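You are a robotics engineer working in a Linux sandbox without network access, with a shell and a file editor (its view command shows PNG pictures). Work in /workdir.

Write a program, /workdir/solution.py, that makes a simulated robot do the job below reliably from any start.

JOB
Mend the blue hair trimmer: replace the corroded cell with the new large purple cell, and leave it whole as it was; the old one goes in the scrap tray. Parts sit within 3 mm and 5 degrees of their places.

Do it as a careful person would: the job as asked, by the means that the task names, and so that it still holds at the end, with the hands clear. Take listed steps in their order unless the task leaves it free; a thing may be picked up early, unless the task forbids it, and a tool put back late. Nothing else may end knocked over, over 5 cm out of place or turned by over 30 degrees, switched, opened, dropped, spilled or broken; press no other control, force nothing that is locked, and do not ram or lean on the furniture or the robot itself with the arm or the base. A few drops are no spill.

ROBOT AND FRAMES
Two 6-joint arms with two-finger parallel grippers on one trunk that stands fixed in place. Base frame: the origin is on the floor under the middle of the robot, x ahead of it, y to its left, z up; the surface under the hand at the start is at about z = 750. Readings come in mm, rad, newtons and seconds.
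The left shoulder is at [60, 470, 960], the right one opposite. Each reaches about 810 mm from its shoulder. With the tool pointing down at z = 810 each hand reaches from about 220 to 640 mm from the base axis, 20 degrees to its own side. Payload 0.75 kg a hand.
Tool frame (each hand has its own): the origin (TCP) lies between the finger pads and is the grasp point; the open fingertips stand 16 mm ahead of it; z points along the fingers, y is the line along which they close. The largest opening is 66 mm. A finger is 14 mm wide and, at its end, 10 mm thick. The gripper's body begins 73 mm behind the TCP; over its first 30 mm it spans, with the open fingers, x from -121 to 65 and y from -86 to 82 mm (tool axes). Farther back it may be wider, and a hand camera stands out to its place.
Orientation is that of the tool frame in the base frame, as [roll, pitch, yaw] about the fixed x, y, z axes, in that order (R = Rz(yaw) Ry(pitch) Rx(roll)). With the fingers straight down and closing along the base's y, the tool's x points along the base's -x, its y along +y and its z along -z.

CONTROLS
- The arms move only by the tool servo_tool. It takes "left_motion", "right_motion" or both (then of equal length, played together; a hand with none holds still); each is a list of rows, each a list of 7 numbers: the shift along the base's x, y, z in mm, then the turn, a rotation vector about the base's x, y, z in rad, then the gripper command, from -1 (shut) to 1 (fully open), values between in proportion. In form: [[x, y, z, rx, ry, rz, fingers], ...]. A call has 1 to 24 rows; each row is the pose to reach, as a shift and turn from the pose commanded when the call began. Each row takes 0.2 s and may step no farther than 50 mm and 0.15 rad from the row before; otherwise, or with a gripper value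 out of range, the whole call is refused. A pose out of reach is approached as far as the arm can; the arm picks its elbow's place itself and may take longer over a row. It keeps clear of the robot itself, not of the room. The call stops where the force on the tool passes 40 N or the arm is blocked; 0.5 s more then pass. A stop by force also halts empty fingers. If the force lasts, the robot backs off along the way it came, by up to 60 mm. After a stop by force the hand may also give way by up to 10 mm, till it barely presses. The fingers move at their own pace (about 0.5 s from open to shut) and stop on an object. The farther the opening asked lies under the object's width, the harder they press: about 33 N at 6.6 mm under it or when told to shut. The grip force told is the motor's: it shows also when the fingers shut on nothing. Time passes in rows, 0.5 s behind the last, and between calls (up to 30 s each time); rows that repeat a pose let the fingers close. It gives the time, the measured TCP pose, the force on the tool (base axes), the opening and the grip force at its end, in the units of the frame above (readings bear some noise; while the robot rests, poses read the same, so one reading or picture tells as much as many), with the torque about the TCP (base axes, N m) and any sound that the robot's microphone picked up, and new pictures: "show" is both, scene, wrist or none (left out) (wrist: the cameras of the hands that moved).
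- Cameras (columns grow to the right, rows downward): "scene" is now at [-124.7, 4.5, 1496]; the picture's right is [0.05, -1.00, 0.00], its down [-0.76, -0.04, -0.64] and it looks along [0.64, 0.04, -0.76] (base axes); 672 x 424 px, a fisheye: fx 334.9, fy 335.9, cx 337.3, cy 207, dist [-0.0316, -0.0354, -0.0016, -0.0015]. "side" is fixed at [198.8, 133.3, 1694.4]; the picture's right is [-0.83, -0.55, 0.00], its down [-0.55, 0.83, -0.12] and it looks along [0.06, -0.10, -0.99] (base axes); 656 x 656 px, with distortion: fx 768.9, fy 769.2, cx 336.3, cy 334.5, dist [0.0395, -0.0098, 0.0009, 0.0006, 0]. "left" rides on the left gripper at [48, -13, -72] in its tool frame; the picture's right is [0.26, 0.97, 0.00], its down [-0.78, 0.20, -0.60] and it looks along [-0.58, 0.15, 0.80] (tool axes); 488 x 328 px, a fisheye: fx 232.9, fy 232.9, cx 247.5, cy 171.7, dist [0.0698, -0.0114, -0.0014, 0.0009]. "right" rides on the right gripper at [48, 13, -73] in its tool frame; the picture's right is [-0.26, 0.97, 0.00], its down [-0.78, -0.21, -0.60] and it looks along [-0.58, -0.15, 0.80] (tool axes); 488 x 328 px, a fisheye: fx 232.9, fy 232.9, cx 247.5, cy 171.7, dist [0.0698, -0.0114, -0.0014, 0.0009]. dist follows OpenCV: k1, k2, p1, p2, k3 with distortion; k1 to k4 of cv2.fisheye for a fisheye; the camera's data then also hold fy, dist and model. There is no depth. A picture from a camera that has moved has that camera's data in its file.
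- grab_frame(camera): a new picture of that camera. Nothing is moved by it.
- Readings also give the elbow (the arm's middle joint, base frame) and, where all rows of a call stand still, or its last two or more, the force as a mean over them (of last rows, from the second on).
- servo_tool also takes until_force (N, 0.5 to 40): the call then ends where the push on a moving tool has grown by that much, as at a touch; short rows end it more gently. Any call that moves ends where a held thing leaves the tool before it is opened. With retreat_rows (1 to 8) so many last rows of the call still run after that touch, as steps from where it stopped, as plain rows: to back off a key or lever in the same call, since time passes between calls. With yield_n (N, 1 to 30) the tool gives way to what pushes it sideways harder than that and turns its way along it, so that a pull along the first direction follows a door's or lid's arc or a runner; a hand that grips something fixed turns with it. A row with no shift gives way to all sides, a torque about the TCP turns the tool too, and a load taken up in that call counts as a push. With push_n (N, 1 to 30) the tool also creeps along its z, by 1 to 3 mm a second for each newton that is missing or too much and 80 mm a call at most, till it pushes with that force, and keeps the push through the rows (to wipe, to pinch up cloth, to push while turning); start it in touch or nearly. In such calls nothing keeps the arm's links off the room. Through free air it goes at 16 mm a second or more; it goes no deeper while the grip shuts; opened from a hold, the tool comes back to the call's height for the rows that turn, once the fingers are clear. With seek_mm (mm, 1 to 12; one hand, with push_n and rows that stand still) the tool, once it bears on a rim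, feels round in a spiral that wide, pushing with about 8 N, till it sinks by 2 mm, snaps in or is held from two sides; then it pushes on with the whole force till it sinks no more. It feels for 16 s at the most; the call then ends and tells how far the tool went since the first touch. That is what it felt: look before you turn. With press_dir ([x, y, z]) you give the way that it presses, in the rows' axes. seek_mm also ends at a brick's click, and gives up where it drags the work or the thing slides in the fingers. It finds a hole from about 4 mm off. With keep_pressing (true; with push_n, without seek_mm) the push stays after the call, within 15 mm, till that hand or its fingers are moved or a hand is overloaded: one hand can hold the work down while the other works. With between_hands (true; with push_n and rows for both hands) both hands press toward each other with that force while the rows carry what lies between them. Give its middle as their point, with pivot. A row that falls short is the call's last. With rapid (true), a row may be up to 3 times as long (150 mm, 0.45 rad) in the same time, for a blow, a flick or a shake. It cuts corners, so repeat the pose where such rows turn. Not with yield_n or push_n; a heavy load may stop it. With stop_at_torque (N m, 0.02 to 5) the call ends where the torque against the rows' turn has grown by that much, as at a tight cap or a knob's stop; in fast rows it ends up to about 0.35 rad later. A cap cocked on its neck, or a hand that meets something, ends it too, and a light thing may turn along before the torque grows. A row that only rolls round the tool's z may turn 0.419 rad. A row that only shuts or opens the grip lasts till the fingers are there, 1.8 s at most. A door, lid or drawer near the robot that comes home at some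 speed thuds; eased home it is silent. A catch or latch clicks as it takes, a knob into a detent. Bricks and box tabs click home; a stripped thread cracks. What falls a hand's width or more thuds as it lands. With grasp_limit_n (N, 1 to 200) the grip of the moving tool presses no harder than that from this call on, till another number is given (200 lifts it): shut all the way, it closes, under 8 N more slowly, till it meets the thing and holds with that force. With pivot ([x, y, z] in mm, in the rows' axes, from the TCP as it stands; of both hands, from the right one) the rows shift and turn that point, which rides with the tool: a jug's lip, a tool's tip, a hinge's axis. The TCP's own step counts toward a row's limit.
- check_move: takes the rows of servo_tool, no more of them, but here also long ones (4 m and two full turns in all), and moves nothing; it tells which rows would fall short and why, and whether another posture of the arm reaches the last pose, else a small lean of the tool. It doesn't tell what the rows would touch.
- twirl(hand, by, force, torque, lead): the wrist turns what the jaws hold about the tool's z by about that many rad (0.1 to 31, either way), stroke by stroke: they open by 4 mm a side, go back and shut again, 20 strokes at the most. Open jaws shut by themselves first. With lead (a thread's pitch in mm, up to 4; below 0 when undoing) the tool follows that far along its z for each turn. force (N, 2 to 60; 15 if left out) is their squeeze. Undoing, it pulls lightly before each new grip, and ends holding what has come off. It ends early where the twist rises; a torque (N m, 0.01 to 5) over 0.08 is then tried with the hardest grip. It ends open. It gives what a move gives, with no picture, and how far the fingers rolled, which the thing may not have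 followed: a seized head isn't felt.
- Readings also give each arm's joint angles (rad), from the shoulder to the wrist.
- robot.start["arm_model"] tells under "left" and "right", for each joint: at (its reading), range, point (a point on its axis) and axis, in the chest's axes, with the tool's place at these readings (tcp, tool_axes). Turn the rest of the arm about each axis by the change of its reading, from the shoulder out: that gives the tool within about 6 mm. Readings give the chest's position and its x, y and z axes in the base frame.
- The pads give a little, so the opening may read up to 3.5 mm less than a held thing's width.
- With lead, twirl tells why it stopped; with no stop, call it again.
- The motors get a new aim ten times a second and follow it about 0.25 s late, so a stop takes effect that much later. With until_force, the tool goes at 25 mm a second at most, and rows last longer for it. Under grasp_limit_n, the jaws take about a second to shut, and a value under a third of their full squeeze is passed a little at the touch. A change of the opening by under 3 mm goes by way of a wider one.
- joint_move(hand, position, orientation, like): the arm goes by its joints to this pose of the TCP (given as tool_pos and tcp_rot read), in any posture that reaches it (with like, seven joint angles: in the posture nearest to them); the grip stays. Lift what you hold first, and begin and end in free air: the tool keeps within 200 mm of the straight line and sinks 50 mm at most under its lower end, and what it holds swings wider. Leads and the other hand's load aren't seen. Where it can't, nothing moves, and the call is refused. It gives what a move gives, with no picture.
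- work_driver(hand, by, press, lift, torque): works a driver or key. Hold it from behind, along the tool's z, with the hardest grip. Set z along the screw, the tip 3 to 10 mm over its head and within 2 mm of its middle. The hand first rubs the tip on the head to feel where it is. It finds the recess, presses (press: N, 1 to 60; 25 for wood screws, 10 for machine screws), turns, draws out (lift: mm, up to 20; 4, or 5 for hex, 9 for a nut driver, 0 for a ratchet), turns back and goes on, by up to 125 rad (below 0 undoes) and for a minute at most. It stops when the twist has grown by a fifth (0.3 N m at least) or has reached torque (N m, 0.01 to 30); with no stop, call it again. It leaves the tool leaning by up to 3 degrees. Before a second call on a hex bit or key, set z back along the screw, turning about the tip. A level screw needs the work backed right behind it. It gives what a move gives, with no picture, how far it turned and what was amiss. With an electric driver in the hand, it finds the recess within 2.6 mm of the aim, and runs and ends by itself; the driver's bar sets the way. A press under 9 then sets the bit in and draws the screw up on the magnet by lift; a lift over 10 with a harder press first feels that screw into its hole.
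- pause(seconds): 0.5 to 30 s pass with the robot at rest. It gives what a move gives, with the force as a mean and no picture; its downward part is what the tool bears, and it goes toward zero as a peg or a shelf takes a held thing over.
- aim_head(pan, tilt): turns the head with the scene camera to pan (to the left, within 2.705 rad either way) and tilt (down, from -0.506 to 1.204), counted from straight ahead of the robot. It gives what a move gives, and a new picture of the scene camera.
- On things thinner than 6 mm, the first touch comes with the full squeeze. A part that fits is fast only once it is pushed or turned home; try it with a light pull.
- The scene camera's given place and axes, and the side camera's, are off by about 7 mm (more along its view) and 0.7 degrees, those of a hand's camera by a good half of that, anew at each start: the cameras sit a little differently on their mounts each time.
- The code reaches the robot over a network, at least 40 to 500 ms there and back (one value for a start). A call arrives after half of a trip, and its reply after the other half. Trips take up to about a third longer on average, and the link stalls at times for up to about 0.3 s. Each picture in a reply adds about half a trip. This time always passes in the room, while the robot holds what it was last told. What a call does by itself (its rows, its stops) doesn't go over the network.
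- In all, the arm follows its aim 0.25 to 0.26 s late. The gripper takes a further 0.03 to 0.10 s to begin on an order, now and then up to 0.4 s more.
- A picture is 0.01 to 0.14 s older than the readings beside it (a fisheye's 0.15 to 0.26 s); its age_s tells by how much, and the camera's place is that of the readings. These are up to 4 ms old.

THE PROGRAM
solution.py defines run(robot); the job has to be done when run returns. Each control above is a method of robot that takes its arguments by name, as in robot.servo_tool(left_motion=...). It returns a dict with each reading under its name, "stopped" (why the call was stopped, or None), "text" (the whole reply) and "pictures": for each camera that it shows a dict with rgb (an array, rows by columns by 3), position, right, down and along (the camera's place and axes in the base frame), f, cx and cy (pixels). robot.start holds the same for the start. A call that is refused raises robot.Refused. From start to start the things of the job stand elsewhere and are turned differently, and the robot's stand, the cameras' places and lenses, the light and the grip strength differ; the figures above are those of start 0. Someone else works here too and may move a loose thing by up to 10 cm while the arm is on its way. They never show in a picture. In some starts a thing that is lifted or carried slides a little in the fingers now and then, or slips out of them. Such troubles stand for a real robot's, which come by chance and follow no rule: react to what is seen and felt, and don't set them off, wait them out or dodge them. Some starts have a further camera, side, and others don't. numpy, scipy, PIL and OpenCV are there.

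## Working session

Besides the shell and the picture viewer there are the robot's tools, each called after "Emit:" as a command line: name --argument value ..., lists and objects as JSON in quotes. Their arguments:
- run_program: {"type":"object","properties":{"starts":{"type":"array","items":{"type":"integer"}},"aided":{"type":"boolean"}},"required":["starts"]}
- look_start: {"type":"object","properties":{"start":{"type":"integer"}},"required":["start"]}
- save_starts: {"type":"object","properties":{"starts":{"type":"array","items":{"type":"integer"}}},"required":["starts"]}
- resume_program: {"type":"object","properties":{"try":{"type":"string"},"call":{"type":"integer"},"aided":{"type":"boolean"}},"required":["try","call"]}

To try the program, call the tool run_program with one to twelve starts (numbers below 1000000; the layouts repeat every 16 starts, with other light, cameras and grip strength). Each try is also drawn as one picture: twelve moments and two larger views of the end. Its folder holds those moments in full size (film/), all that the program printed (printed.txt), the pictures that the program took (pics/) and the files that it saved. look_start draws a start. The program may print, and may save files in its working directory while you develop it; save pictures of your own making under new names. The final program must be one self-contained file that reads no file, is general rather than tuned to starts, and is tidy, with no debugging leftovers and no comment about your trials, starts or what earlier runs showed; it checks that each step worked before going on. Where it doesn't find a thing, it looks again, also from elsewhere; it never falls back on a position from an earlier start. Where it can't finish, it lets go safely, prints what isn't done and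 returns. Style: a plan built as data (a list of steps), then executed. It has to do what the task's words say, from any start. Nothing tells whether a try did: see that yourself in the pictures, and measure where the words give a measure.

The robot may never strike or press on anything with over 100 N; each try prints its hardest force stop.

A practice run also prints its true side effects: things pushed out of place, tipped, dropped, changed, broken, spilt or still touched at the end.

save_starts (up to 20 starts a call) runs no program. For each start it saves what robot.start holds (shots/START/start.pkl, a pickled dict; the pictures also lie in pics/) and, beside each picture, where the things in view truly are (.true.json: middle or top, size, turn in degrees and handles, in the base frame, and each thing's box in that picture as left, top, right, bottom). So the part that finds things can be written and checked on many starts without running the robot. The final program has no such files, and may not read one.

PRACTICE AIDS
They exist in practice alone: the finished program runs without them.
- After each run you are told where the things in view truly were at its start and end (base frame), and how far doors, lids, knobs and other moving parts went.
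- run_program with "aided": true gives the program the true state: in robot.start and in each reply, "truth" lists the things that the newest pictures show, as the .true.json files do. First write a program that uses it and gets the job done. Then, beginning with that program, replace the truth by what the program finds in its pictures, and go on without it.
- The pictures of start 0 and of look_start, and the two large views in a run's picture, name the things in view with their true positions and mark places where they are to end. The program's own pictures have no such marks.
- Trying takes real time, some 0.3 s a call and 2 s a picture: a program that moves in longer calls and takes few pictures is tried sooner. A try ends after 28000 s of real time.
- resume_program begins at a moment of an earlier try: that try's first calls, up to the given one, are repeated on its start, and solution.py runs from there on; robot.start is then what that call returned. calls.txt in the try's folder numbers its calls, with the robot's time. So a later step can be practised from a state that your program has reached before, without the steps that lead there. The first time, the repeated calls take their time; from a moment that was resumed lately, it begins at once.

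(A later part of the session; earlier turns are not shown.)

```bash
cd /workdir && cat dev.py devsol.py tr.py ed.py build.py header.txt
```

```text
import glob,pickle,sys,os,traceback,time
for _f in sorted(glob.glob('/workdir/src/*.py')): exec(compile(open(_f).read(),_f,'exec'),globals())
job_run=run
np.set_printoptions(precision=1,suppress=True,linewidth=190)
def _slim(r):
    if not r.get('pictures'): return r
    return {**r,'pictures':{c:{**p,'rgb':p['rgb'].astype(np.uint8)} for c,p in r['pictures'].items()}}
class Proxy:
    def __init__(s,r): s._r=r; s.start=r.start; s.Refused=r.Refused; s.log=[]; s.last=r.start
    def __getattr__(s,n):
        def f(**k):
            r=getattr(s._r,n)(**k); s.log.append((n,k,r))
            if 't' in r: s.last=r
            if r.get('heard') or r.get('stopped') or 'out of reach' in r['text']:
                print(f'[{len(s.log)}] !! t={r.get("t")}',[x for x in r['text'].split('\n') if not x.startswith(('left_','right_','t:','chest','head')) and 'joints allow' not in x])
            return r
        return f
    def truth(s,name):
        for r in [l[2] for l in s.log[::-1]]+[s.start]:
            for t in r.get('truth') or []:
                if t['name']==name and 'centre' in t: return t
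def tell(rig,arm,tag='',target=None):
    r=rig.reply; n=len(rig.robot.log)
    if tag=='plan':
        g=target.grasp; print(f"[{n}] plan {arm.side[0]} cost {target.cost:.1f} grasp {g.frame[:3,3]} axis {g.frame[:3,2]*10} roll {g.roll} goal {target.goal[:3,3]} {np.degrees(yaw_of(target.goal)):.0f}"); return
    e=difference(target,arm.pose); T=getattr(rig,'frame',None)
    ax=rotation(UP*(yaw_of(target)+math.pi))
    print(f"[{n}] {tag} {arm.side[0]} t={r['t']} e={e[:3]@ax} {np.degrees(e[3:])@ax} F={np.array(arm.reading('force'))@ax} w={arm.width} m={arm.margin(arm.pose):.2f}")
Rig.tell=tell
def harness(fn):
    def run(robot):
        px=Proxy(robot); old=sys.stdout; sys.stdout=open('out.txt','w',buffering=1); err=None; t0=time.time()
        try: fn(px)
        except Exception: err=traceback.format_exc(); print(err)
        print('END calls',len(px.log),'t',px.last['t'],'real',round(time.time()-t0),'cpu',round(time.process_time()))
        sys.stdout=old
        pickle.dump((px.start,px.log),open('log.pkl','wb')); pickle.dump(NOTES,open('notes.pkl','wb'))
        L=open('out.txt').read().split('\n')
        print('\n'.join(l[:150] for l in L if l.startswith(('Trouble','Done','Not done','END'))))
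        if err: print(err[-700:])
    return run
def overlay(v,feats,seen,s=2,im=None,gamma=0.6):
    if im is None: im=cv2.resize((255*(v.rgb/255)**gamma).astype(np.uint8),None,fx=s,fy=s,interpolation=cv2.INTER_CUBIC)
    P,N,T=edge_points(v,feats,seen)
    if len(P)==0: return im
    px=v.project(transform(seen,P)); o,w=match_edges(v,px,N,T,2.5)
    for p,oo,ww in zip(px,o,w):
        q=np.round(((p+.5)*s-.5)).astype(int); im[max(q[1],0):q[1]+2,max(q[0],0):q[0]+2]=(0,255,0) if ww>.2 and abs(oo)<1.2 else (255,0,0)
    return im
NOTES=[]
def shape_name(t): return 'closed' if t.shape is CLOSED else 'loaded' if t.shape is LOADED else 'empty' if t.shape is EMPTY else t.name.split()[0]
def _note(rig,arm,view,thing,res):
    seen,share,count=res[:3]; nm=shape_name(thing)
    n=len(rig.robot.log); f=view.pose@seen
    if thing is arm.load:
        d=difference(np.eye(4),inverse(arm.held)@arm.mount@seen); print(f'[{n}] held {arm.side[0]} {nm} {share:.2f}/{count} d={d[:3]} {np.degrees(d[3:])} w={arm.width}')
    else:
        d=difference(np.eye(4),inverse(thing.pose)@f); print(f'[{n}] see {arm.side[0]} {nm} {share:.2f}/{count} at {f[:3,3]} {np.degrees(yaw_of(f)):.1f} d={d[:3]} {np.degrees(d[3:])} err={arm.offset} {np.degrees(rotation_vector(arm.turn))}')
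    os.makedirs('ov',exist_ok=True); cv2.imwrite(f'ov/{n:03d}_{nm}.jpg',overlay(view,thing.shape.edges,seen)[...,::-1])
    NOTES.append(dict(n=n,hand=arm.side,name=nm,seen=seen,share=share,count=count,mount=arm.mount,vp=view.pose,hidden=np.packbits(view.hidden>0),held=thing is arm.load,prior=thing.pose))
Rig.note=_note
_attempt=Job.attempt
def attempt(job,step):
    robot=job.rig.robot; job.rig.robot=None; n=len(robot.log)
    shp=job.trimmer.shape; job.trimmer.shape=shape_name(job.trimmer)
    pickle.dump(job,open(f'ck_{step.__name__}.pkl','wb')); job.rig.robot=robot; job.trimmer.shape=shp
    print(f'STEP {step.__name__} log {n} t {job.rig.reply["t"]}')
    return _attempt(job,step)
Job.attempt=attempt
def resume(px,path,stepname):
    job=pickle.load(open(f'/workdir/runs/{path}/ck_{stepname}.pkl','rb')); job.rig.robot=px; job.rig.reply={**job.rig.reply,**px.start}
    job.trimmer.shape={'closed':CLOSED,'loaded':LOADED,'empty':EMPTY}[job.trimmer.shape]
    names=[s.__name__ for _,s in PLAN]
    for name,step in PLAN[names.index(stepname):]:
        if not job.attempt(step): job.attempt(Job.clear_hands); print('Not done',name); return
    print('Done')
def commands_at(path,n):
    start,log=pickle.load(open(f'/workdir/runs/{path}/log.pkl','rb'))
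    P=lambda r,s: pose(r[s+'_tool_pos'],Rotation.from_euler('xyz',r[s+'_tcp_rot']).as_matrix())
    c={s:P(start,s) for s in ('left','right')}; op={}
    for name,k,r in log[:n]:
        for s in c:
            if name=='servo_tool' and s+'_motion' in k: c[s]=moved(c[s],np.array(k[s+'_motion'][-1][:6])); op[s]=(k[s+'_motion'][-1][6]+1)*33
            if name=='joint_move' and k['hand']==s: c[s]=pose(k['position'],Rotation.from_euler('xyz',k['orientation']).as_matrix())
            if r.get('stopped'): c[s]=P(r,s)
    return c,op
def truth_line(px,tag,names=('purple','shell','cover')):
    r=px.grab_frame(camera='scene')
    print('Done',tag,[(t['name'][6:12],t['centre'],t.get('yaw'),t.get('tilt')) for t in r.get('truth',[]) if any(k in t['name'] for k in names) and 'centre' in t])
import sys; sys.path.insert(0,'/workdir')
import dev
run=dev.harness(dev.job_run)
import pickle,sys
d=sys.argv[1]; a,b=int(sys.argv[2]),int(sys.argv[3]); keys=sys.argv[4].split(',')
s,log=pickle.load(open(f'runs/{d}/log.pkl','rb')); last=None
for i in range(a,min(b,len(log))+1):
    r=log[i-1][2]; T=[t for t in r.get('truth') or [] if 'centre' in t and any(k in t['name'] for k in keys)]
    T.sort(key=lambda t:t['name'])
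    x=' | '.join(f"{t['name'].split()[-1]} {[int(v) for v in t['centre']]} {t.get('yaw')} t{t.get('tilt')} {[int(v) for v in t['foot_top_z']]}" for t in T)
    if x!=last or len(sys.argv)>5:
        ex=' '.join(f"{h[0]}:{[round(v) for v in r[h+'_tool_pos']]} F{[round(v) for v in r[h+'_force']]} w{r[h+'_width']}" for h in ('left','right') if len(sys.argv)>5 and h[0] in sys.argv[5] and h+'_force' in r)
        print(i,x,ex,r.get('heard') or '')
    last=x
def sub(f,a,b):
    s=open(f).read(); assert s.count(a)==1,(f,a,s.count(a)); open(f,'w').write(s.replace(a,b))
A,C,D,S,T,B,G,H,P,J=['src/'+n+'.py' for n in 'a_geometry c_camera d_fit e_shapes e_top f_belief g_arm h_hand i_plan j_job'.split()]
import glob,re
src=''.join(open(f).read() for f in sorted(glob.glob('/workdir/src/*.py')))
src=re.sub(r'\n    def (note|tell)\(self, \*details\):\n        pass\n','',src)
src=''.join(l for l in src.splitlines(True) if not re.search(r'rig\.(note|tell)\(',l))
head=open('/workdir/header.txt').read()
open('/workdir/final.py','w').write(head+src)
print(len((head+src).splitlines()),'lines; longest',max(map(len,src.splitlines())))
"""Replace the corroded cell of the blue hair trimmer with the new purple one.

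The head camera tells roughly where things lie. The hands' cameras then fit edge models to them, which
also corrects the arms' readings. The job is the list PLAN at the end of this file.
"""
```

```bash
cd /workdir && cat mont.py; ls runs/030_start8/ov | tr '\n' ' '; echo; python tr.py 030_start8 120 520 cover,shell | head -70
```

```text
import sys,cv2,numpy as np,glob,os
def mont(fs,out,cols=3,scale=1.0):
    ims=[]
    for f in fs:
        im=cv2.imread(f); im=cv2.resize(im,None,fx=scale,fy=scale,interpolation=cv2.INTER_CUBIC if scale>1 else cv2.INTER_AREA)
        cv2.putText(im,'/'.join(f.split('/')[-3::2]),(5,16),0,0.5,(0,255,0),1); ims.append(im)
    H=max(i.shape[0] for i in ims); W=max(i.shape[1] for i in ims)
    ims=[cv2.copyMakeBorder(i,0,H-i.shape[0],0,W-i.shape[1],0) for i in ims]
    while len(ims)%cols: ims.append(ims[0]*0)
    cv2.imwrite(out,np.vstack([np.hstack(ims[i:i+cols]) for i in range(0,len(ims),cols)]))
if __name__=='__main__': mont(sys.argv[3:],'v/m.png',int(sys.argv[1]),float(sys.argv[2]))
007_closed.jpg 012_closed.jpg 014_closed.jpg 021_closed.jpg 027_closed.jpg 029_closed.jpg 039_closed.jpg 044_closed.jpg 046_closed.jpg 053_closed.jpg 060_closed.jpg 062_closed.jpg 069_closed.jpg 097_closed.jpg 099_closed.jpg 105_closed.jpg 112_closed.jpg 114_closed.jpg 120_closed.jpg 139_cover.jpg 148_cover.jpg 151_cover.jpg 153_cover.jpg 160_cover.jpg 167_cover.jpg 169_cover.jpg 176_cover.jpg 190_loaded.jpg 195_loaded.jpg 197_loaded.jpg 199_loaded.jpg 206_loaded.jpg 213_loaded.jpg 216_loaded.jpg 223_loaded.jpg 240_corroded.jpg 243_scrap.jpg 245_corroded.jpg 255_corroded.jpg 260_new.jpg 263_new.jpg 270_new.jpg 277_new.jpg 281_empty.jpg 283_empty.jpg 285_new.jpg 302_loaded.jpg 308_cover.jpg 315_cover.jpg 317_cover.jpg 324_cover.jpg 335_cover.jpg 337_cover.jpg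 344_cover.jpg 355_cover.jpg 357_cover.jpg 364_cover.jpg 375_cover.jpg 377_cover.jpg 381_cover.jpg 388_cover.jpg 391_loaded.jpg 393_loaded.jpg 395_cover.jpg 403_loaded.jpg 405_loaded.jpg 407_cover.jpg 417_loaded.jpg 419_cover.jpg 430_cover.jpg 440_cover.jpg 445_cover.jpg 447_cover.jpg 454_cover.jpg 458_cover.jpg 461_loaded.jpg 463_loaded.jpg 465_cover.jpg 477_loaded.jpg 479_loaded.jpg 481_cover.jpg 492_loaded.jpg 494_loaded.jpg 496_cover.jpg 508_cover.jpg 518_cover.jpg 523_cover.jpg 525_cover.jpg 532_cover.jpg 539_cover.jpg 542_loaded.jpg 544_loaded.jpg 546_cover.jpg 555_loaded.jpg 557_loaded.jpg 559_cover.jpg 567_loaded.jpg 569_loaded.jpg 571_cover.jpg 582_cover.jpg 592_cover.jpg 
120 cover [393, 5, 771] -113.0 t0 [761, 780] | shell [400, 21, 764] -113.0 t0 [750, 778]  
125 cover [393, 5, 771] -113.0 t0 [761, 780] | shell [399, 21, 764] -113.0 t0 [750, 778]  
127 cover [392, 5, 771] -113.0 t0 [761, 781] | shell [398, 21, 764] -113.0 t0 [750, 778]  
128 cover [391, 4, 771] -113.0 t0 [761, 781] | shell [398, 21, 764] -113.0 t0 [750, 778]  
129 cover [389, 3, 773] -113.0 t1 [761, 784] | shell [395, 20, 765] -113.0 t1 [750, 780]  
130 cover [387, 2, 774] -113.0 t2 [761, 786] | shell [394, 19, 765] -114.0 t1 [750, 781]  
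131 cover [393, 5, 814] -113.0 t0 [804, 824] | shell [394, 19, 764] -114.0 t0 [750, 778]  
132 cover [394, 5, 815] -113.0 t0 [805, 825] | shell [394, 19, 764] -114.0 t0 [750, 778]  
133 cover [394, 5, 815] -113.0 t0 [806, 825] | shell [394, 19, 764] -114.0 t0 [750, 778]  
134 cover [394, 5, 816] -113.0 t0 [806, 826] | shell [394, 19, 764] -114.0 t0 [750, 778]  
135 cover [394, 5, 817] -113.0 t0 [807, 826] | shell [394, 19, 764] -114.0 t0 [750, 778]  
136 cover [394, 6, 817] -113.0 t0 [808, 827] | shell [394, 19, 764] -114.0 t0 [750, 778]  
137 cover [394, 6, 818] -113.0 t0 [809, 828] | shell [394, 19, 764] -114.0 t0 [750, 778]  
138 cover [394, 6, 819] -113.0 t0 [809, 829] | shell [394, 19, 764] -114.0 t0 [750, 778]  
140 cover [410, -95, 770] -125.0 t41 [747, 792] | shell [394, 19, 764] -114.0 t0 [750, 778]  
181 cover [410, -93, 774] -127.0 t96 [749, 798] | shell [394, 19, 764] -114.0 t0 [750, 778]  
182 cover [411, -93, 774] -127.0 t96 [750, 798] | shell [394, 19, 764] -114.0 t0 [750, 778]  
183 cover [409, -93, 772] -139.0 t119 [747, 797] | shell [394, 19, 764] -114.0 t0 [750, 778]  
185 cover [399, -78, 760] -140.0 t180 [750, 769] | shell [393, 19, 764] -114.0 t0 [750, 778]  
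211 cover [400, -79, 760] -140.0 t180 [750, 769] | shell [395, 18, 764] -115.0 t0 [750, 778]  
218 cover [400, -79, 760] -139.0 t180 [750, 769] | shell [395, 18, 764] -115.0 t0 [750, 778]  
224 cover [400, -79, 760] -139.0 t180 [750, 769] | shell [396, 18, 764] -115.0 t0 [750, 778]  
227 cover [400, -79, 760] -139.0 t180 [750, 769] | shell [394, 19, 764] -116.0 t0 [750, 778]  
229 cover [400, -79, 760] -139.0 t180 [750, 769] | shell [394, 19, 764] -116.0 t1 [750, 778]  pop
233 cover [400, -79, 760] -139.0 t180 [750, 769] | shell [394, 19, 764] -116.0 t1 [750, 779]  
234 cover [400, -79, 760] -139.0 t180 [750, 769] | shell [394, 18, 764] -116.0 t0 [750, 778]  
291 cover [400, -79, 760] -139.0 t180 [750, 769] | shell [394, 19, 764] -116.0 t0 [750, 778]  
292 cover [400, -79, 760] -139.0 t180 [750, 769] | shell [395, 20, 764] -116.0 t0 [750, 778]  
293 cover [400, -79, 760] -139.0 t180 [750, 769] | shell [397, 17, 764] -116.0 t0 [750, 778]  
294 cover [401, -80, 760] -139.0 t180 [750, 769] | shell [397, 17, 764] -116.0 t0 [750, 778]  
295 cover [401, -80, 760] -139.0 t180 [750, 769] | shell [396, 17, 764] -116.0 t0 [750, 778]  
296 cover [401, -80, 760] -139.0 t180 [750, 769] | shell [396, 19, 764] -117.0 t0 [750, 778]  snap
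300 cover [401, -80, 760] -139.0 t180 [750, 769] | shell [395, 19, 764] -116.0 t0 [750, 778]  
323 cover [401, -80, 760] -139.0 t180 [750, 769] | shell [394, 22, 764] -115.0 t0 [750, 778]  
325 cover [401, -80, 760] -139.0 t180 [750, 769] | shell [388, 20, 764] -115.0 t0 [750, 778]  
343 cover [401, -80, 760] -139.0 t180 [750, 769] | shell [388, 21, 764] -115.0 t1 [750, 778]  
344 cover [401, -80, 760] -139.0 t180 [750, 769] | shell [389, 21, 764] -115.0 t1 [750, 779]  
345 cover [401, -80, 760] -139.0 t180 [750, 769] | shell [388, 21, 764] -115.0 t0 [750, 778]  
363 cover [401, -80, 760] -139.0 t180 [750, 769] | shell [388, 22, 764] -115.0 t0 [750, 778]  
365 cover [401, -80, 760] -139.0 t180 [750, 769] | shell [394, 32, 764] -115.0 t0 [750, 778]  
366 cover [401, -80, 760] -139.0 t180 [750, 769] | shell [395, 32, 764] -115.0 t1 [750, 779]  
367 cover [401, -80, 760] -139.0 t180 [750, 769] | shell [395, 32, 765] -115.0 t3 [749, 780]  
368 cover [401, -80, 760] -139.0 t180 [750, 769] | shell [395, 30, 775] -115.0 t9 [748, 802]  
369 cover [401, -80, 760] -139.0 t180 [750, 769] | shell [395, 33, 764] -115.0 t0 [750, 778]  
380 cover [401, -80, 760] -139.0 t180 [750, 769] | shell [395, 34, 764] -114.0 t0 [750, 778]  
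382 cover [401, -80, 760] -139.0 t180 [750, 769] | shell [397, 33, 767] -115.0 t8 [749, 785]  
383 cover [401, -80, 760] -139.0 t180 [750, 769] | shell [402, 30, 771] -115.0 t24 [746, 795]  
384 cover [401, -80, 760] -139.0 t180 [750, 769] | shell [402, 30, 771] -115.0 t25 [746, 796]  
386 cover [397, -77, 760] -138.0 t180 [750, 770] | shell [401, 27, 772] -113.0 t31 [745, 799]  
387 cover [394, -74, 804] -138.0 t180 [795, 814] | shell [392, 29, 764] -112.0 t0 [750, 778]  
388 cover [394, -74, 805] -138.0 t180 [795, 815] | shell [392, 29, 764] -112.0 t0 [750, 778]  
389 cover [383, 11, 801] -116.0 t178 [790, 813] | shell [392, 29, 764] -112.0 t0 [750, 778]  
390 cover [430, -6, 787] -117.0 t178 [775, 798] | shell [392, 29, 764] -112.0 t0 [750, 778]  
392 cover [344, 43, 794] -113.0 t179 [784, 805] | shell [392, 29, 764] -112.0 t0 [750, 778]  
394 cover [389, 19, 788] -113.0 t178 [776, 799] | shell [392, 29, 764] -112.0 t0 [750, 778]  
396 cover [387, 18, 783] -112.0 t178 [771, 795] | shell [392, 29, 764] -112.0 t0 [750, 778]  
397 cover [387, 18, 784] -112.0 t178 [771, 796] | shell [392, 29, 764] -112.0 t0 [750, 778]  
399 cover [388, 19, 783] -112.0 t179 [771, 794] | shell [393, 30, 764] -112.0 t0 [750, 778]  
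400 cover [389, 20, 783] -112.0 t179 [771, 794] | shell [394, 32, 764] -112.0 t0 [750, 778]  
401 cover [387, 17, 793] -112.0 t179 [783, 804] | shell [394, 32, 764] -112.0 t0 [750, 778]  
402 cover [431, -3, 796] -112.0 t179 [785, 807] | shell [394, 32, 764] -112.0 t0 [750, 778]  
403 cover [431, -2, 796] -112.0 t179 [785, 807] | shell [394, 32, 764] -112.0 t0 [750, 778]  
404 cover [341, 40, 794] -112.0 t180 [784, 804] | shell [394, 32, 764] -112.0 t0 [750, 778]  
406 cover [391, 20, 789] -112.0 t179 [779, 800] | shell [394, 32, 764] -112.0 t0 [750, 778]  
408 cover [393, 23, 783] -112.0 t178 [771, 796] | shell [394, 32, 764] -112.0 t0 [750, 778]  
409 cover [390, 21, 783] -112.0 t178 [771, 795] | shell [394, 32, 764] -112.0 t0 [750, 778]  
410 cover [388, 24, 784] -112.0 t178 [772, 796] | shell [394, 32, 764] -112.0 t0 [750, 778]  
411 cover [391, 25, 784] -112.0 t178 [772, 796] | shell [394, 32, 764] -112.0 t0 [750, 778]  
412 cover [391, 24, 784] -112.0 t178 [771, 796] | shell [394, 32, 764] -112.0 t0 [750, 778]  
413 cover [391, 26, 783] -112.0 t178 [771, 796] | shell [395, 33, 764] -112.0 t0 [750, 778]  
```

```bash
cd /workdir && python mont.py 4 0.5 runs/030_start8/ov/{148,151,153,160,308,388,395,440}*.jpg; grep -n "" runs/030_start8/out.txt | sed -n 30,75p | cut -c1-200
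```

```text
30:[78] pull 16 r t=138.0 e=[ 4.9 -3.1  1.6] [-0.7 -1.3 -0.1] F=[-14.6   3.5  -8.8] w=44.9 m=0.30
31:[79] pull 24 r t=139.7 e=[ 5.6 -3.1  3. ] [-0.8 -2.  -0.1] F=[ -7.1   1.6 -13.1] w=44.9 m=0.32
32:[80] !! t=142.0 ['heard: pop']
33:[80] pull 45.0 r t=142.0 e=[ 7.7 -4.5  5.8] [-1.3 -3.3 -0.3] F=[-16.7   4.1 -17.1] w=44.9 m=0.31
34:Trouble: the cover doesn't come off
35:[97] see l closed 0.84/68 at [399.   25.1 750.4] -110.9 d=[-4.  -5.7  0.4] [-0.1 -1.7 -0.6] err=[-8.2  0.9 -3.1] [ 4.9 -1.5  0. ]
36:[99] see l closed 0.86/106 at [400.4  16.9 753.2] -109.5 d=[ 4.2 -0.4  3.2] [-0.4 -2.1  0.9] err=[-6.4 -3.6 -2.5] [ 4.8 -1.8  0.6]
37:[105] see l closed 0.88/126 at [399.7  17.8 750.3] -110.6 d=[-0.1 -0.7  0.3] [ 0.2  1.  -0.8] err=[-6.7 -4.  -3.4] [ 5.4 -2.   0.5]
38:[109] at grasp l t=195.4 e=[ 0.3 -0.1  0.7] [-0.1  0.  -0.1] F=[0.9 3.1 1.4] w=65.9 m=0.39
39:[110] gripped l t=197.1 e=[-0.4 -1.   0.6] [-0.1 -0.1 -0.4] F=[0.1 1.5 0.5] w=41.9 m=0.38
40:[112] see r closed 0.99/143 at [398.5  21.1 749.3] -110.6 d=[-2.8 -2.8 -0.7] [-0.1 -0.8 -0.5] err=[ 0.6 -2.8 -5.3] [-0.8  1.6 -1.7]
41:[114] see r closed 0.96/192 at [399.9  18.9 750.3] -110.3 d=[0.1 0.4 0.3] [ 0.2 -0.3 -0. ] err=[ 1.3 -4.8 -4.9] [-0.7  1.3 -1.4]
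42:[120] see r closed 1.00/200 at [399.2  19.3 750.6] -110.3 d=[ 0.1 -0.4  0.6] [-0.  -0.2 -0. ] err=[ 1.1 -4.7 -5.1] [-0.6  1.3 -1.4]
43:[124] at grasp r t=220.0 e=[ 1.7 -1.6 -2.5] [-0.2 -0.3  0.1] F=[-0.6  0.6  1.7] w=66.3 m=0.28
44:[125] gripped r t=221.8 e=[ 2.3 -0.1 -3.4] [ 0.  -0.3 -0.1] F=[ 0.3 -0.3  3.3] w=45.3 m=0.28
45:[127] pull 5 r t=224.8 e=[ 0.6 -0.8  0.3] [-0.1 -0.3 -0.2] F=[-7.7  1.8 -8.9] w=45.3 m=0.28
46:[128] pull 10 r t=226.4 e=[ 1.3 -1.1  0.4] [-0.2 -0.4 -0.2] F=[-10.9   2.7 -10.2] w=45.3 m=0.28
47:[129] pull 16 r t=227.8 e=[ 3.2 -2.2  1.2] [-0.3 -1.2 -0.2] F=[ -7.6   0.8 -11.6] w=45.3 m=0.30
48:[130] pull 24 r t=229.5 e=[ 4.6 -3.2  2. ] [-0.7 -1.7 -0.3] F=[-12.3   3.4 -14.2] w=45.3 m=0.31
49:[131] pull 45.0 r t=231.8 e=[ 0.4  1.1 42.9] [ 0.  -0.3  0.1] F=[-2.7  0.5 -3.2] w=45.1 m=0.30
50:[139] held r cover 0.97/175 d=[-2.4  0.3  3.6] [ 0.6 -0.1  0.2] w=45.1
51:[139] plan r cost 3.1 grasp [-11.6  -0.   26.9] axis [-4.8 -0.1 -8.8] roll 0.0 goal [ 419.6 -340.8  740.3] -110
52:[140] !! t=250.1 ['stopped in row 11 (right hand): the held thing left the tool; the commanded pose is now the measured one']
53:Trouble: stopped in row 11 (right hand): the held thing left the tool; the commanded pose is now the measured one
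54:[148] see r cover 0.64/76 at [427.8 -82.7 757.8] -125.0 d=[-59.   -1.4  11.5] [ -0.    6.3 -14.9] err=[ 1.4 -4.8 -5.5] [-0.5  1.3 -1.4]
55:[148] plan r cost 3.1 grasp [ 4.4  0.  31. ] axis [ 2.5 -0.  -9.7] roll 0.0 goal [ 419.6 -340.8  740.3] -110
56:[151] see r cover 0.73/82 at [424.4 -78.  735.8] -122.7 d=[  0.4  -5.2 -22.2] [ 7.4 -9.   2.8] err=[ 1.4 -4.8 -5.5] [-0.5  1.3 -1.4]
57:[153] see r cover 0.67/112 at [426.8 -86.9 761.1] -123.5 d=[4.6 2.4 6.8] [ 4.  -0.3  0.2] err=[  3.9 -13.1  13.4] [ 1.   0.3 -2. ]
58:[160] see r cover 0.66/129 at [434.3 -70.1 753.1] -124.0 d=[-14.   -1.1  -0.2] [-3.6 -2.5 -0.4] err=[ 5.7 -8.3  6.5] [ 0.2  1.2 -2.1]
59:Trouble: the cover lies elsewhere
60:[165] plan r cost 8.2 grasp [-15.7   0.   32.4] axis [  0.   0. -10.] roll 0.0 goal [ 419.6 -340.8  740.3] -110
61:[167] see r cover 0.65/66 at [429.3 -81.7 751.8] -122.8 d=[11.8  1.9 -1.7] [0.7 1.5 0.6] err=[ 5.  -9.1  6.6] [ 0.7  0.6 -1.6]
62:[169] see r cover 0.60/86 at [428.4 -84.8 755.2] -122.9 d=[3.6 1.3 1.8] [2.4 2.1 0.1] err=[ 5.3 -8.7  7.6] [ 0.7  0.6 -1.6]
63:[176] see r cover 0.57/99 at [423.7 -93.6 753.7] -122.7 d=[10.5  1.8  0.5] [ 5.2  1.9 -0. ] err=[ 5.9 -7.   5. ] [-1.1  1.2 -1.5]
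64:[180] at grasp r t=339.9 e=[0.6 0.3 1. ] [-0.  -0.1 -0.3] F=[ 8.3 -1.6 -2.1] w=66.1 m=0.27
65:[181] gripped r t=342.0 e=[ 3.3  3.4 10.2] [-0.1 -0.8 -0.3] F=[-2.1  0.8 -0.2] w=17.9 m=0.29
66:Trouble: the fingers didn't close on the cover
67:STEP scrap_old_cell log 188 t 356.3
68:[190] see l loaded 0.59/174 at [395.5  16.4 747.9] -112.0 d=[ 4.1 -2.9 -2.1] [ 0.1  1.2 -1.7] err=[-6.4 -4.  -4.2] [ 5.1 -1.7  0.7]
69:Trouble: the trimmer isn't where it was
70:[195] see l loaded 0.75/291 at [389.9  17.7 750.8] -113.3 d=[ 4.8 -8.6  0.8] [-0.2  2.  -2.9] err=[-6.4 -4.  -4.2] [ 5.1 -1.7  0.7]
71:[197] see l loaded 0.67/209 at [396.   15.5 749.7] -112.1 d=[-1.5  5.5 -0.3] [1.3 0.7 1. ] err=[-5.5 -3.6 -5. ] [ 4.2 -1.5  0.7]
72:[199] see l loaded 0.74/347 at [392.1  15.4 749.3] -113.9 d=[ 0.2  1.3 -0.7] [ 6.8  2.4 -0.3] err=[-8.2 -3.3 -5. ] [ 4.  -1.2 -0.8]
73:[206] see l loaded 0.67/346 at [392.3  15.3 750.4] -113.6 d=[-0.5  1.   0.4] [5.4 1.4 0. ] err=[-7.5 -3.  -4.9] [ 3.4  0.6 -0.8]
74:[210] at grasp l t=415.7 e=[-0.6 -0.4 -0.1] [-0.1  0.1  0.1] F=[1.5 4.6 1.5] w=65.9 m=0.34
75:[211] gripped l t=417.5 e=[-0.8 -0.6 -0.1] [-0.2  0.1  0.1] F=[0.5 1.4 3.2] w=45.0 m=0.34
```

View /workdir/v/m.png

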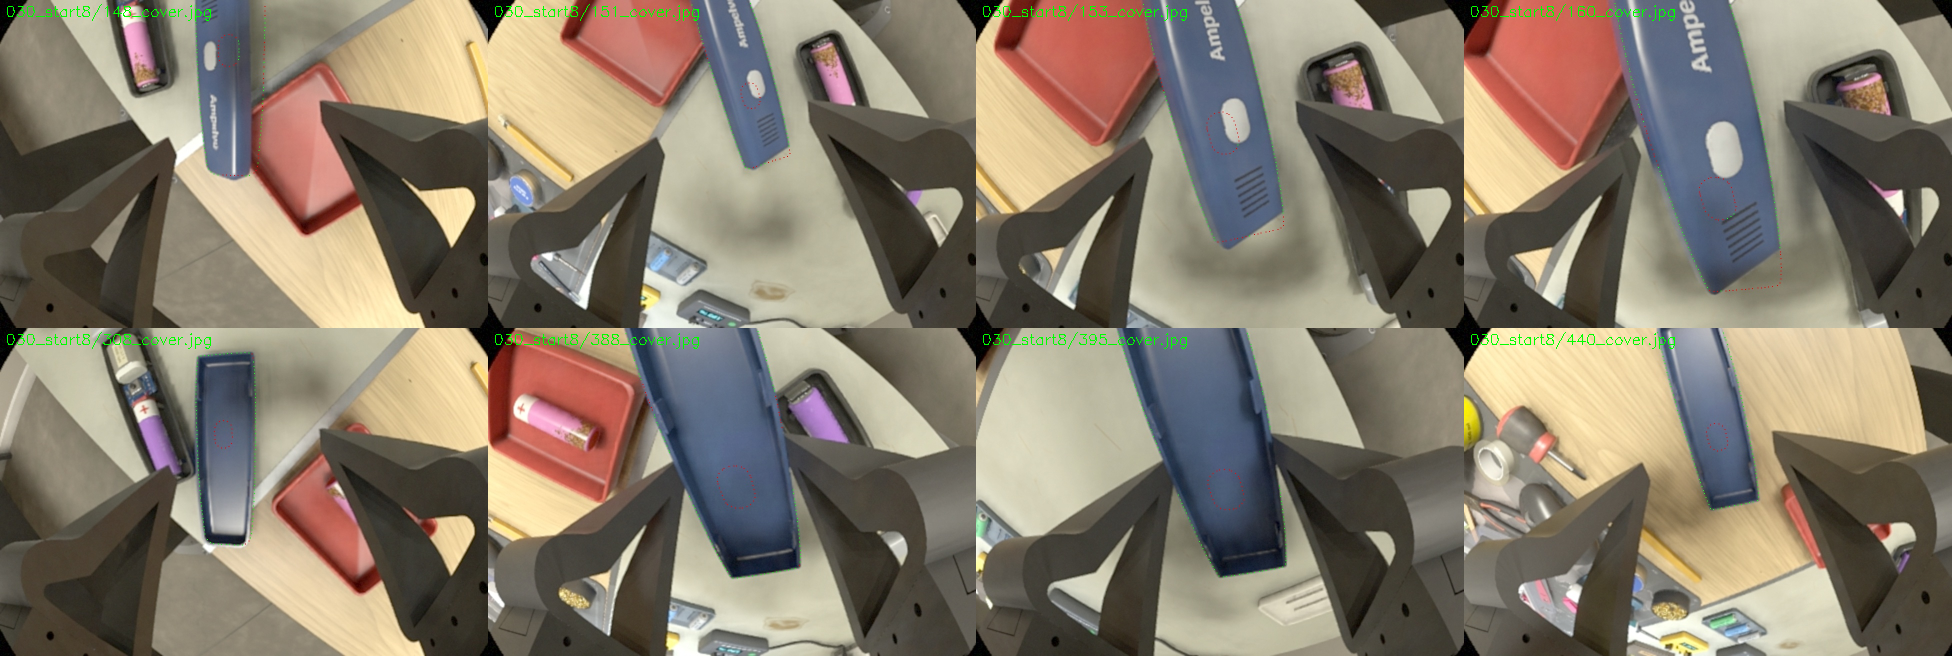

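```bash
cd /workdir && for d in runs/02[3-9]_* runs/030_*; do if [ -f $d/out.txt ]; then echo "$d: $(grep -h -E 'left the tool|slipped|lies elsewhere|isn.t where' $d/out.txt | grep Trouble | cut -c10-60 | sed 's/stopped in row/row/' | tr '\n' ';' | cut -c1-260)"; fi; done; cat src/a_geometry.py | sed -n 1,200p
```

```text
runs/023_start13: 
runs/024_start19: 
runs/025_start20: 
runs/026_start13: the trimmer isn't where it was;
runs/027_start0: 
runs/027_start11: 
runs/027_start13: row 5 (right hand): the held thing left ;the trimmer isn't where it was;
runs/027_start2: 
runs/027_start3: 
runs/027_start4: 
runs/028_start13: 
runs/029_start13: 
runs/030_start1: 
runs/030_start10: 
runs/030_start12: the cover lies elsewhere;
runs/030_start13: the cover lies elsewhere;
runs/030_start14: 
runs/030_start15: 
runs/030_start5: 
runs/030_start6: 
runs/030_start7: 
runs/030_start8: row 11 (right hand): the held thing left;the cover lies elsewhere;the trimmer isn't where it was;
runs/030_start9: row 6 (right hand): the held thing left ;
import itertools
import math
from collections import namedtuple

import cv2
import numpy as np
from scipy import linalg, ndimage
from scipy.interpolate import CubicSpline
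from scipy.spatial.transform import Rotation

# ---------------------------------------------------------------- geometry

BENCH_Z = 750.0
UP = np.array([0.0, 0.0, 1.0])
TOOL_DOWN = np.diag([-1.0, 1.0, -1.0])


class Failure(Exception):
    """A step can't be done."""


class Moved(Failure):
    """A thing was found, but not where the plan took it to be."""


def rotation(vector):
    return Rotation.from_rotvec(np.asarray(vector, float)).as_matrix()


def rotation_vector(matrix):
    return Rotation.from_matrix(matrix).as_rotvec()


def wrap(angle):
    return (angle + math.pi) % (2 * math.pi) - math.pi


def pose(position=(0, 0, 0), axes=None):
    result = np.eye(4)
    result[:3, 3] = position
    if axes is not None:
        result[:3, :3] = axes
    return result


def flat_pose(x, y, yaw, z=BENCH_Z):
    return pose((x, y, z), rotation(UP * yaw))


def tool_pose(position, heading, lean=0.0):
    """Fingers down, camera looking toward `heading`; a positive lean moves the wrist that way."""
    return pose(position, rotation(UP * heading) @ rotation((0, lean, 0)) @ TOOL_DOWN)


def fingertips_at(position, heading, lean):
    """Like `tool_pose`, for the fingers' ends instead of the grasp point."""
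    return tool_pose(position, heading, lean) @ pose((-3.7, 0, -16.4))


def inverse(frame):
    return pose(-frame[:3, :3].T @ frame[:3, 3], frame[:3, :3].T)


def transform(frame, points):
    return np.asarray(points, float) @ frame[:3, :3].T + frame[:3, 3]


def shifted(frame, shift):
    return pose(frame[:3, 3] + shift, frame[:3, :3])


def raised(frame, height):
    return shifted(frame, UP * height)


def backed(tool, distance):
    return tool @ pose((0, 0, -distance))


def yaw_of(frame):
    return math.atan2(frame[1, 0], frame[0, 0])


def difference(start, end):
    """Shift and rotation vector that lead from one pose to the other, in the outer frame."""
    return np.r_[end[:3, 3] - start[:3, 3], rotation_vector(end[:3, :3] @ start[:3, :3].T)]


def moved(frame, change):
    return pose(frame[:3, 3] + change[:3], rotation(change[3:]) @ frame[:3, :3])


def norm(vector):
    return float(np.linalg.norm(vector))


def apart(first, second):
    """Level distance and turn about the vertical between two poses."""
    return norm(second[:2, 3] - first[:2, 3]), abs(wrap(yaw_of(second) - yaw_of(first)))


def level_paths(start, end):
    """The two straight paths between tool poses that turn about the vertical: the short way round first."""
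    short = wrap(yaw_of(end) - yaw_of(start))
    for turn in (short, short - math.copysign(2 * math.pi, short)):
        rest = difference(pose(start[:3, 3], rotation(UP * turn) @ start[:3, :3]), end)
        count = math.ceil(max(norm(rest[:3]) / 18, (abs(turn) + norm(rest[3:])) / 0.08, 1))
        yield [moved(pose(start[:3, 3], rotation(UP * turn * share) @ start[:3, :3]), rest * share)
               for share in np.arange(1, count + 1) / count]


class Kinematics:
    """Closed-form model of one arm: base yaw, shoulder, elbow, forearm roll, wrist, tool roll."""

    HAND_CORNERS = np.array([(2, 66, -69), (2, -66, -69), (45, 0, -68), (-108, 0, -88), (-2, 35, -23), (-2, -35, -23)])
    TRUNK_EDGE = np.array([206, 839])  # the hand has to stay ahead of this x or above this z

    def __init__(self, start, hand):
        model = start["arm_model"][hand]
        points = np.array(model["point"]) + start["chest position"]
        tcp = np.array(model["tcp"]) + start["chest position"]
        self.shoulder = points[1]
        self.upper = norm(points[3] - points[1])
        self.fore = norm(points[5] - points[3])
        self.hand = norm(tcp - points[5])

    def forward(self, q):
        turn = rotation(UP * q[0])
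        upper = turn @ rotation((0, q[1], 0))
        fore = upper @ rotation((0, q[2], 0))
        axes = fore @ Rotation.from_euler("ZYZ", q[3:]).as_matrix()
        return pose(self.shoulder + self.upper * upper[:, 2] + self.fore * fore[:, 2]
                    + self.hand * axes[:, 2], axes)

    def joints(self, frame):
        x, y, z = frame[:3, 3] - self.hand * frame[:3, 2] - self.shoulder
        cosine = (x * x + y * y + z * z - self.upper ** 2 - self.fore ** 2) / (2 * self.upper * self.fore)
        if abs(cosine) >= 1:
            raise Failure("a pose is out of reach")
        elbow = math.acos(cosine)
        shoulder = math.atan2(math.hypot(x, y), z) - math.atan2(
            self.fore * math.sin(elbow), self.upper + self.fore * cosine)
        yaw = math.atan2(y, x)
        cy, sy, cp, sp = math.cos(yaw), math.sin(yaw), math.cos(shoulder + elbow), math.sin(shoulder + elbow)
        wrist = np.array([[cy * cp, sy * cp, -sp], [-sy, cy, 0], [cy * sp, sy * sp, cp]]) @ frame[:3, :3]
        return np.array([yaw, shoulder, elbow, math.atan2(wrist[1, 2], wrist[0, 2]),
                         math.atan2(math.hypot(wrist[0, 2], wrist[1, 2]), wrist[2, 2]),
                         math.atan2(wrist[2, 1], -wrist[2, 0])])

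    def torques(self, q, force):
        """Joint torques (N m) with which the tool exerts a force (N)."""
        here = self.forward(q)[:3, 3]
        return np.array([(self.forward(q + 1e-4 * axis)[:3, 3] - here) @ force for axis in np.eye(6)]) * 10

    def margin(self, frame):
        """How far (rad, or 100 mm) a pose keeps from the arm's limits and the trunk; below 0 it is unusable."""
        slack = self.upper + self.fore - 4 - norm(frame[:3, 3] - self.hand * frame[:3, 2] - self.shoulder)
        if slack < -3:
            return -1.0
        q = self.joints(frame)
        gap = (transform(frame, self.HAND_CORNERS)[:, ::2] - self.TRUNK_EDGE).max(1).min()
        return min(slack / 100, gap / 100, 1.38 - q[1], 2.6 - q[2], 1.9 - abs(q[3]), q[4] - 0.25, 2.12 - q[4],
                   2.97 - abs(q[5]))
```

```bash
cd /workdir && cat src/c_camera.py src/d_fit.py
```

```text
# ---------------------------------------------------------------- cameras

class View:
    """A picture with its lens model and the camera's pose as the robot reads it."""

    def __init__(self, picture):
        self.rgb = picture["rgb"].astype(np.float32)
        self.tone = np.sqrt(self.rgb + 4)
        axes = np.array([picture["right"], picture["down"], picture["along"]], float).T
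        self.pose = pose(picture["position"], Rotation.from_matrix(axes).as_matrix())
        self.focal = np.array([picture["f"], picture.get("fy", picture["f"])], float)
        self.centre = np.array([picture["cx"], picture["cy"]], float)
        self.dist = np.r_[np.array(picture.get("dist", ()), float), np.zeros(5)][:5]
        self.fisheye = picture.get("model") == "fisheye"
        self.hidden = np.zeros(self.rgb.shape[:2], np.uint8)

    def hide(self, solid, frame):
        """Leave out of account what a solid at a pose covers."""
        self.hidden |= cv2.dilate(solid.mask(self, inverse(self.pose) @ frame), np.ones((9, 9)))

    def project(self, points):
        """Pixels of points given in the camera's frame."""
        x, y, z = np.moveaxis(points, -1, 0)
        k = self.dist
        if self.fisheye:
            radius = np.hypot(x, y) + 1e-9
            angle = np.minimum(np.arctan2(radius, z), 1.45)
            a = angle * angle
            scale = angle * (1 + a * (k[0] + a * (k[1] + a * (k[2] + a * k[3])))) / radius
            u, v = x * scale, y * scale
        else:
            x, y = x / np.maximum(z, 1), y / np.maximum(z, 1)
            a = np.minimum(x * x + y * y, 1.5)
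            scale = 1 + a * (k[0] + a * (k[1] + a * k[4]))
            u = x * scale + 2 * k[2] * x * y + k[3] * (a + 2 * x * x)
            v = y * scale + k[2] * (a + 2 * y * y) + 2 * k[3] * x * y
        return np.stack([u, v], -1) * self.focal + self.centre

    def sample(self, image, pixels, outside=0):
        """Values of an image at a 2-D array of pixel positions."""
        return cv2.remap(image, pixels.astype(np.float32), None, cv2.INTER_LINEAR,
                         borderMode=cv2.BORDER_CONSTANT, borderValue=(outside,) * 3)


# ---------------------------------------------------------------- fitting shapes to pictures

def unit(vectors):
    return vectors / (np.linalg.norm(vectors, axis=-1, keepdims=True) + 1e-12)


def densify(line, spacing=1.0):
    along = np.r_[0, np.cumsum(np.linalg.norm(np.diff(line[:, :3], axis=0), axis=1))]
    places = np.linspace(0, along[-1], int(along[-1] / spacing) + 2)
    return np.stack([np.interp(places, along, column) for column in line.T], 1)


class Solid:
    """A convex part. Its outline is an edge, across which the colour changes by `tint` going in."""

    def __init__(self, points, tint=None, behind=()):
        self.points, self.tint, self.behind = np.asarray(points, float), tint, behind

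    def curve(self, seen):
        rays = unit(transform(seen, self.points))
        axis = unit(unit(rays.min(0) + rays.max(0)) + unit(rays.mean(0)))
        side = unit(np.cross(axis, (0.3, 0.9, -0.3)))
        flat = rays @ np.stack([side, np.cross(axis, side)], 1) / np.maximum(rays @ axis, 0.02)[:, None]
        order = cv2.convexHull(flat.astype(np.float32), returnPoints=False)[:, 0]
        points = densify(self.points[np.r_[order, order[0]]])
        return points, np.ones(len(points), bool)

    def mask(self, view, seen):
        image = np.zeros(view.rgb.shape[:2], np.uint8)
        pixels = view.project(transform(seen, self.curve(seen)[0]))
        return cv2.fillPoly(image, [np.round(pixels).astype(np.int32)], 1)


class Seam:
    """A line on a surface; seen from outside, the colour to its right differs by `tint`."""

    def __init__(self, points, normals, tint, behind=()):
        line = densify(np.hstack([points, np.broadcast_to(normals, np.shape(points))]))
        self.points, self.normals, self.tint, self.behind = line[:, :3], unit(line[:, 3:]), tint, behind

    def curve(self, seen):
        toward_camera = unit(inverse(seen)[:3, 3] - self.points)
        return self.points, (toward_camera * self.normals).sum(1) > 0.25


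def edge_points(view, features, seen):
    """Points about 4 pixels apart on the visible edges: 3-D places, image normals, tints."""
    height, width = view.hidden.shape
    found = []
    for feature in features:
        points, visible = feature.curve(seen)
        pixels = view.project(transform(seen, points))
        steps = np.gradient(pixels, axis=0)
        along = np.cumsum(np.linalg.norm(steps, axis=1))
        visible = visible & (np.diff(along // 4, prepend=0) > 0)
        blocked = view.hidden
        for solid in feature.behind:
            blocked = blocked | cv2.dilate(solid.mask(view, seen), np.ones((3, 3)))
        column, row = np.round(pixels).astype(int).T
        visible &= (column > 2) & (column < width - 3) & (row > 2) & (row < height - 3)
        visible[visible] = blocked[row[visible], column[visible]] == 0
        normals = unit(steps[visible]) @ np.array([[0, 1], [-1, 0]])
        tints = np.tile(feature.tint if feature.tint is not None else (0, 0, 0), (visible.sum(), 1))
        found.append(np.hstack([points[visible], normals, tints]))
    found = np.vstack(found)
    return found[:, :3], found[:, 3:5], found[:, 5:]


def match_edges(view, pixels, normals, tints, reach):
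    """How far along each normal the best edge lies, and how much it counts (0 to 1)."""
    offsets = np.arange(-reach - 1.5, reach + 1.51, 0.5)
    tangents = normals[:, ::-1] * (1, -1)
    lines = pixels[:, None] + offsets[None, :, None] * normals[:, None]
    colours = sum(view.sample(view.tone, lines + side * tangents[:, None]) for side in (-1.3, 0, 1.3)) / 3
    change = colours[:, 4:] - colours[:, :-4]
    offsets = offsets[2:-2]
    strength = np.where(tints.any(1)[:, None], np.einsum("nkc,nc->nk", change, tints),
                        np.linalg.norm(change, axis=2) / 1.7)
    before, middle, after = strength[:, :-2], strength[:, 1:-1], strength[:, 2:]
    peaks = (middle > before) & (middle >= after) & (middle > 0)
    merit = peaks * np.sqrt(np.abs(middle)) * np.exp(-0.5 * (offsets[1:-1] / (0.7 * reach)) ** 2)
    rows, best = np.arange(len(pixels)), merit.argmax(1)
    before, middle, after = before[rows, best], middle[rows, best], after[rows, best]
    fraction = 0.5 * (before - after) / np.minimum(before - 2 * middle + after, -1e-6)
    weights = peaks[rows, best] * np.clip((middle - 0.25) / 0.9, 0, 1)
    return offsets[1:-1][best] + 0.5 * np.clip(fraction, -1, 1), weights


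Fit = namedtuple("Fit", "seen share count information")


def fit(view, features, guess, spread):
    """Refine a thing's pose in the camera's frame.

    `spread` is how uncertain the guess is: three shifts and three turns in the thing's own axes.
    Gives the pose, the share and number of its edges that were found, and what they tell of it.
    """
    seen = guess
    stiffness = np.diag(1 / np.asarray(spread, float) ** 2)
    for reach in (7, 5, 4, 3, 3, 2.5):
        points, normals, tints = edge_points(view, features, seen)
        if len(points) < 10:
            return Fit(guess, 0.0, 0, None)
        pixels = view.project(transform(seen, points))
        offsets, weights = match_edges(view, pixels, normals, tints, reach)
        slopes = np.stack([((view.project(transform(seen, points + 0.1 * axis)) - pixels) * normals).sum(1)
                           for axis in np.eye(3)], 1) / 0.1
        jacobian = np.hstack([slopes, np.cross(points, slopes)])
        pull = difference(np.eye(4), inverse(seen) @ guess)
        step = np.zeros(6)
        for scale in np.array([0.6, 0.4, 0.3, 0.25, 0.25]) * reach:
            misses = offsets - jacobian @ step
            trust = weights / (1 + (misses / scale) ** 2) ** 2 / max(1.0, scale) ** 2
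            step = np.linalg.solve(jacobian.T * trust @ jacobian + stiffness,
                                   jacobian.T * trust @ offsets + stiffness @ pull)
        seen = seen @ moved(np.eye(4), step)
    good = (weights > 0.2) & (np.abs(offsets - jacobian @ step) < 1.2)
    return Fit(seen, good.sum() / max(len(good), 40), int(good.sum()), jacobian.T * trust @ jacobian)


def best_fit(view, features, guess, spread, shifts, yaws=(0.0,)):
    """Like `fit`, but first looks for the thing at these shifts and yaws from the guess."""
    points, normals, tints = edge_points(view, features, guess)
    tinted = np.flatnonzero(tints.any(1))
    if len(tinted) < 12:
        return Fit(guess, 0.0, 0, None)
    chosen = tinted[::max(1, len(tinted) // 60)]
    points, normals, tints = points[chosen], normals[chosen], tints[chosen]
    contrast = []
    for yaw in yaws:
        pixels = view.project(transform(guess, points @ rotation(UP * yaw).T + shifts[:, None]))
        change = view.sample(view.tone, pixels + 3 * normals) - view.sample(view.tone, pixels - 3 * normals)
        contrast.append(np.clip((change * tints).sum(2), -1, 2).mean(1))
    contrast = np.array(contrast)
    best = Fit(guess, 0.0, 0, None)
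    for nudge in (None, None, None, (0, 0, 5), (0, 0, -5), (0, 2, 0), (0, -2, 0)):
        if nudge is None:
            turn, place = np.unravel_index(contrast.argmax(), contrast.shape)
            contrast[:, np.linalg.norm(shifts - shifts[place], axis=1) < 4] = -9
            start = pose(shifts[place], rotation(UP * yaws[turn]))
        else:
            so_far = inverse(guess) @ best.seen
            start = pose(so_far[:3, 3] + nudge, rotation(UP * yaw_of(so_far)))
        best = max(best, fit(view, features, guess @ start, spread), key=lambda result: result.share)
        if best.share > 0.88 or (nudge and best.share < 0.4):
            break
    return best


def lattice(reaches, steps):
    """A grid of shifts about zero."""
    axes = [np.arange(-(reach // step), reach // step + 1) * step for reach, step in zip(reaches, steps)]
    return np.stack(np.meshgrid(*axes), -1).reshape(-1, 3)
```

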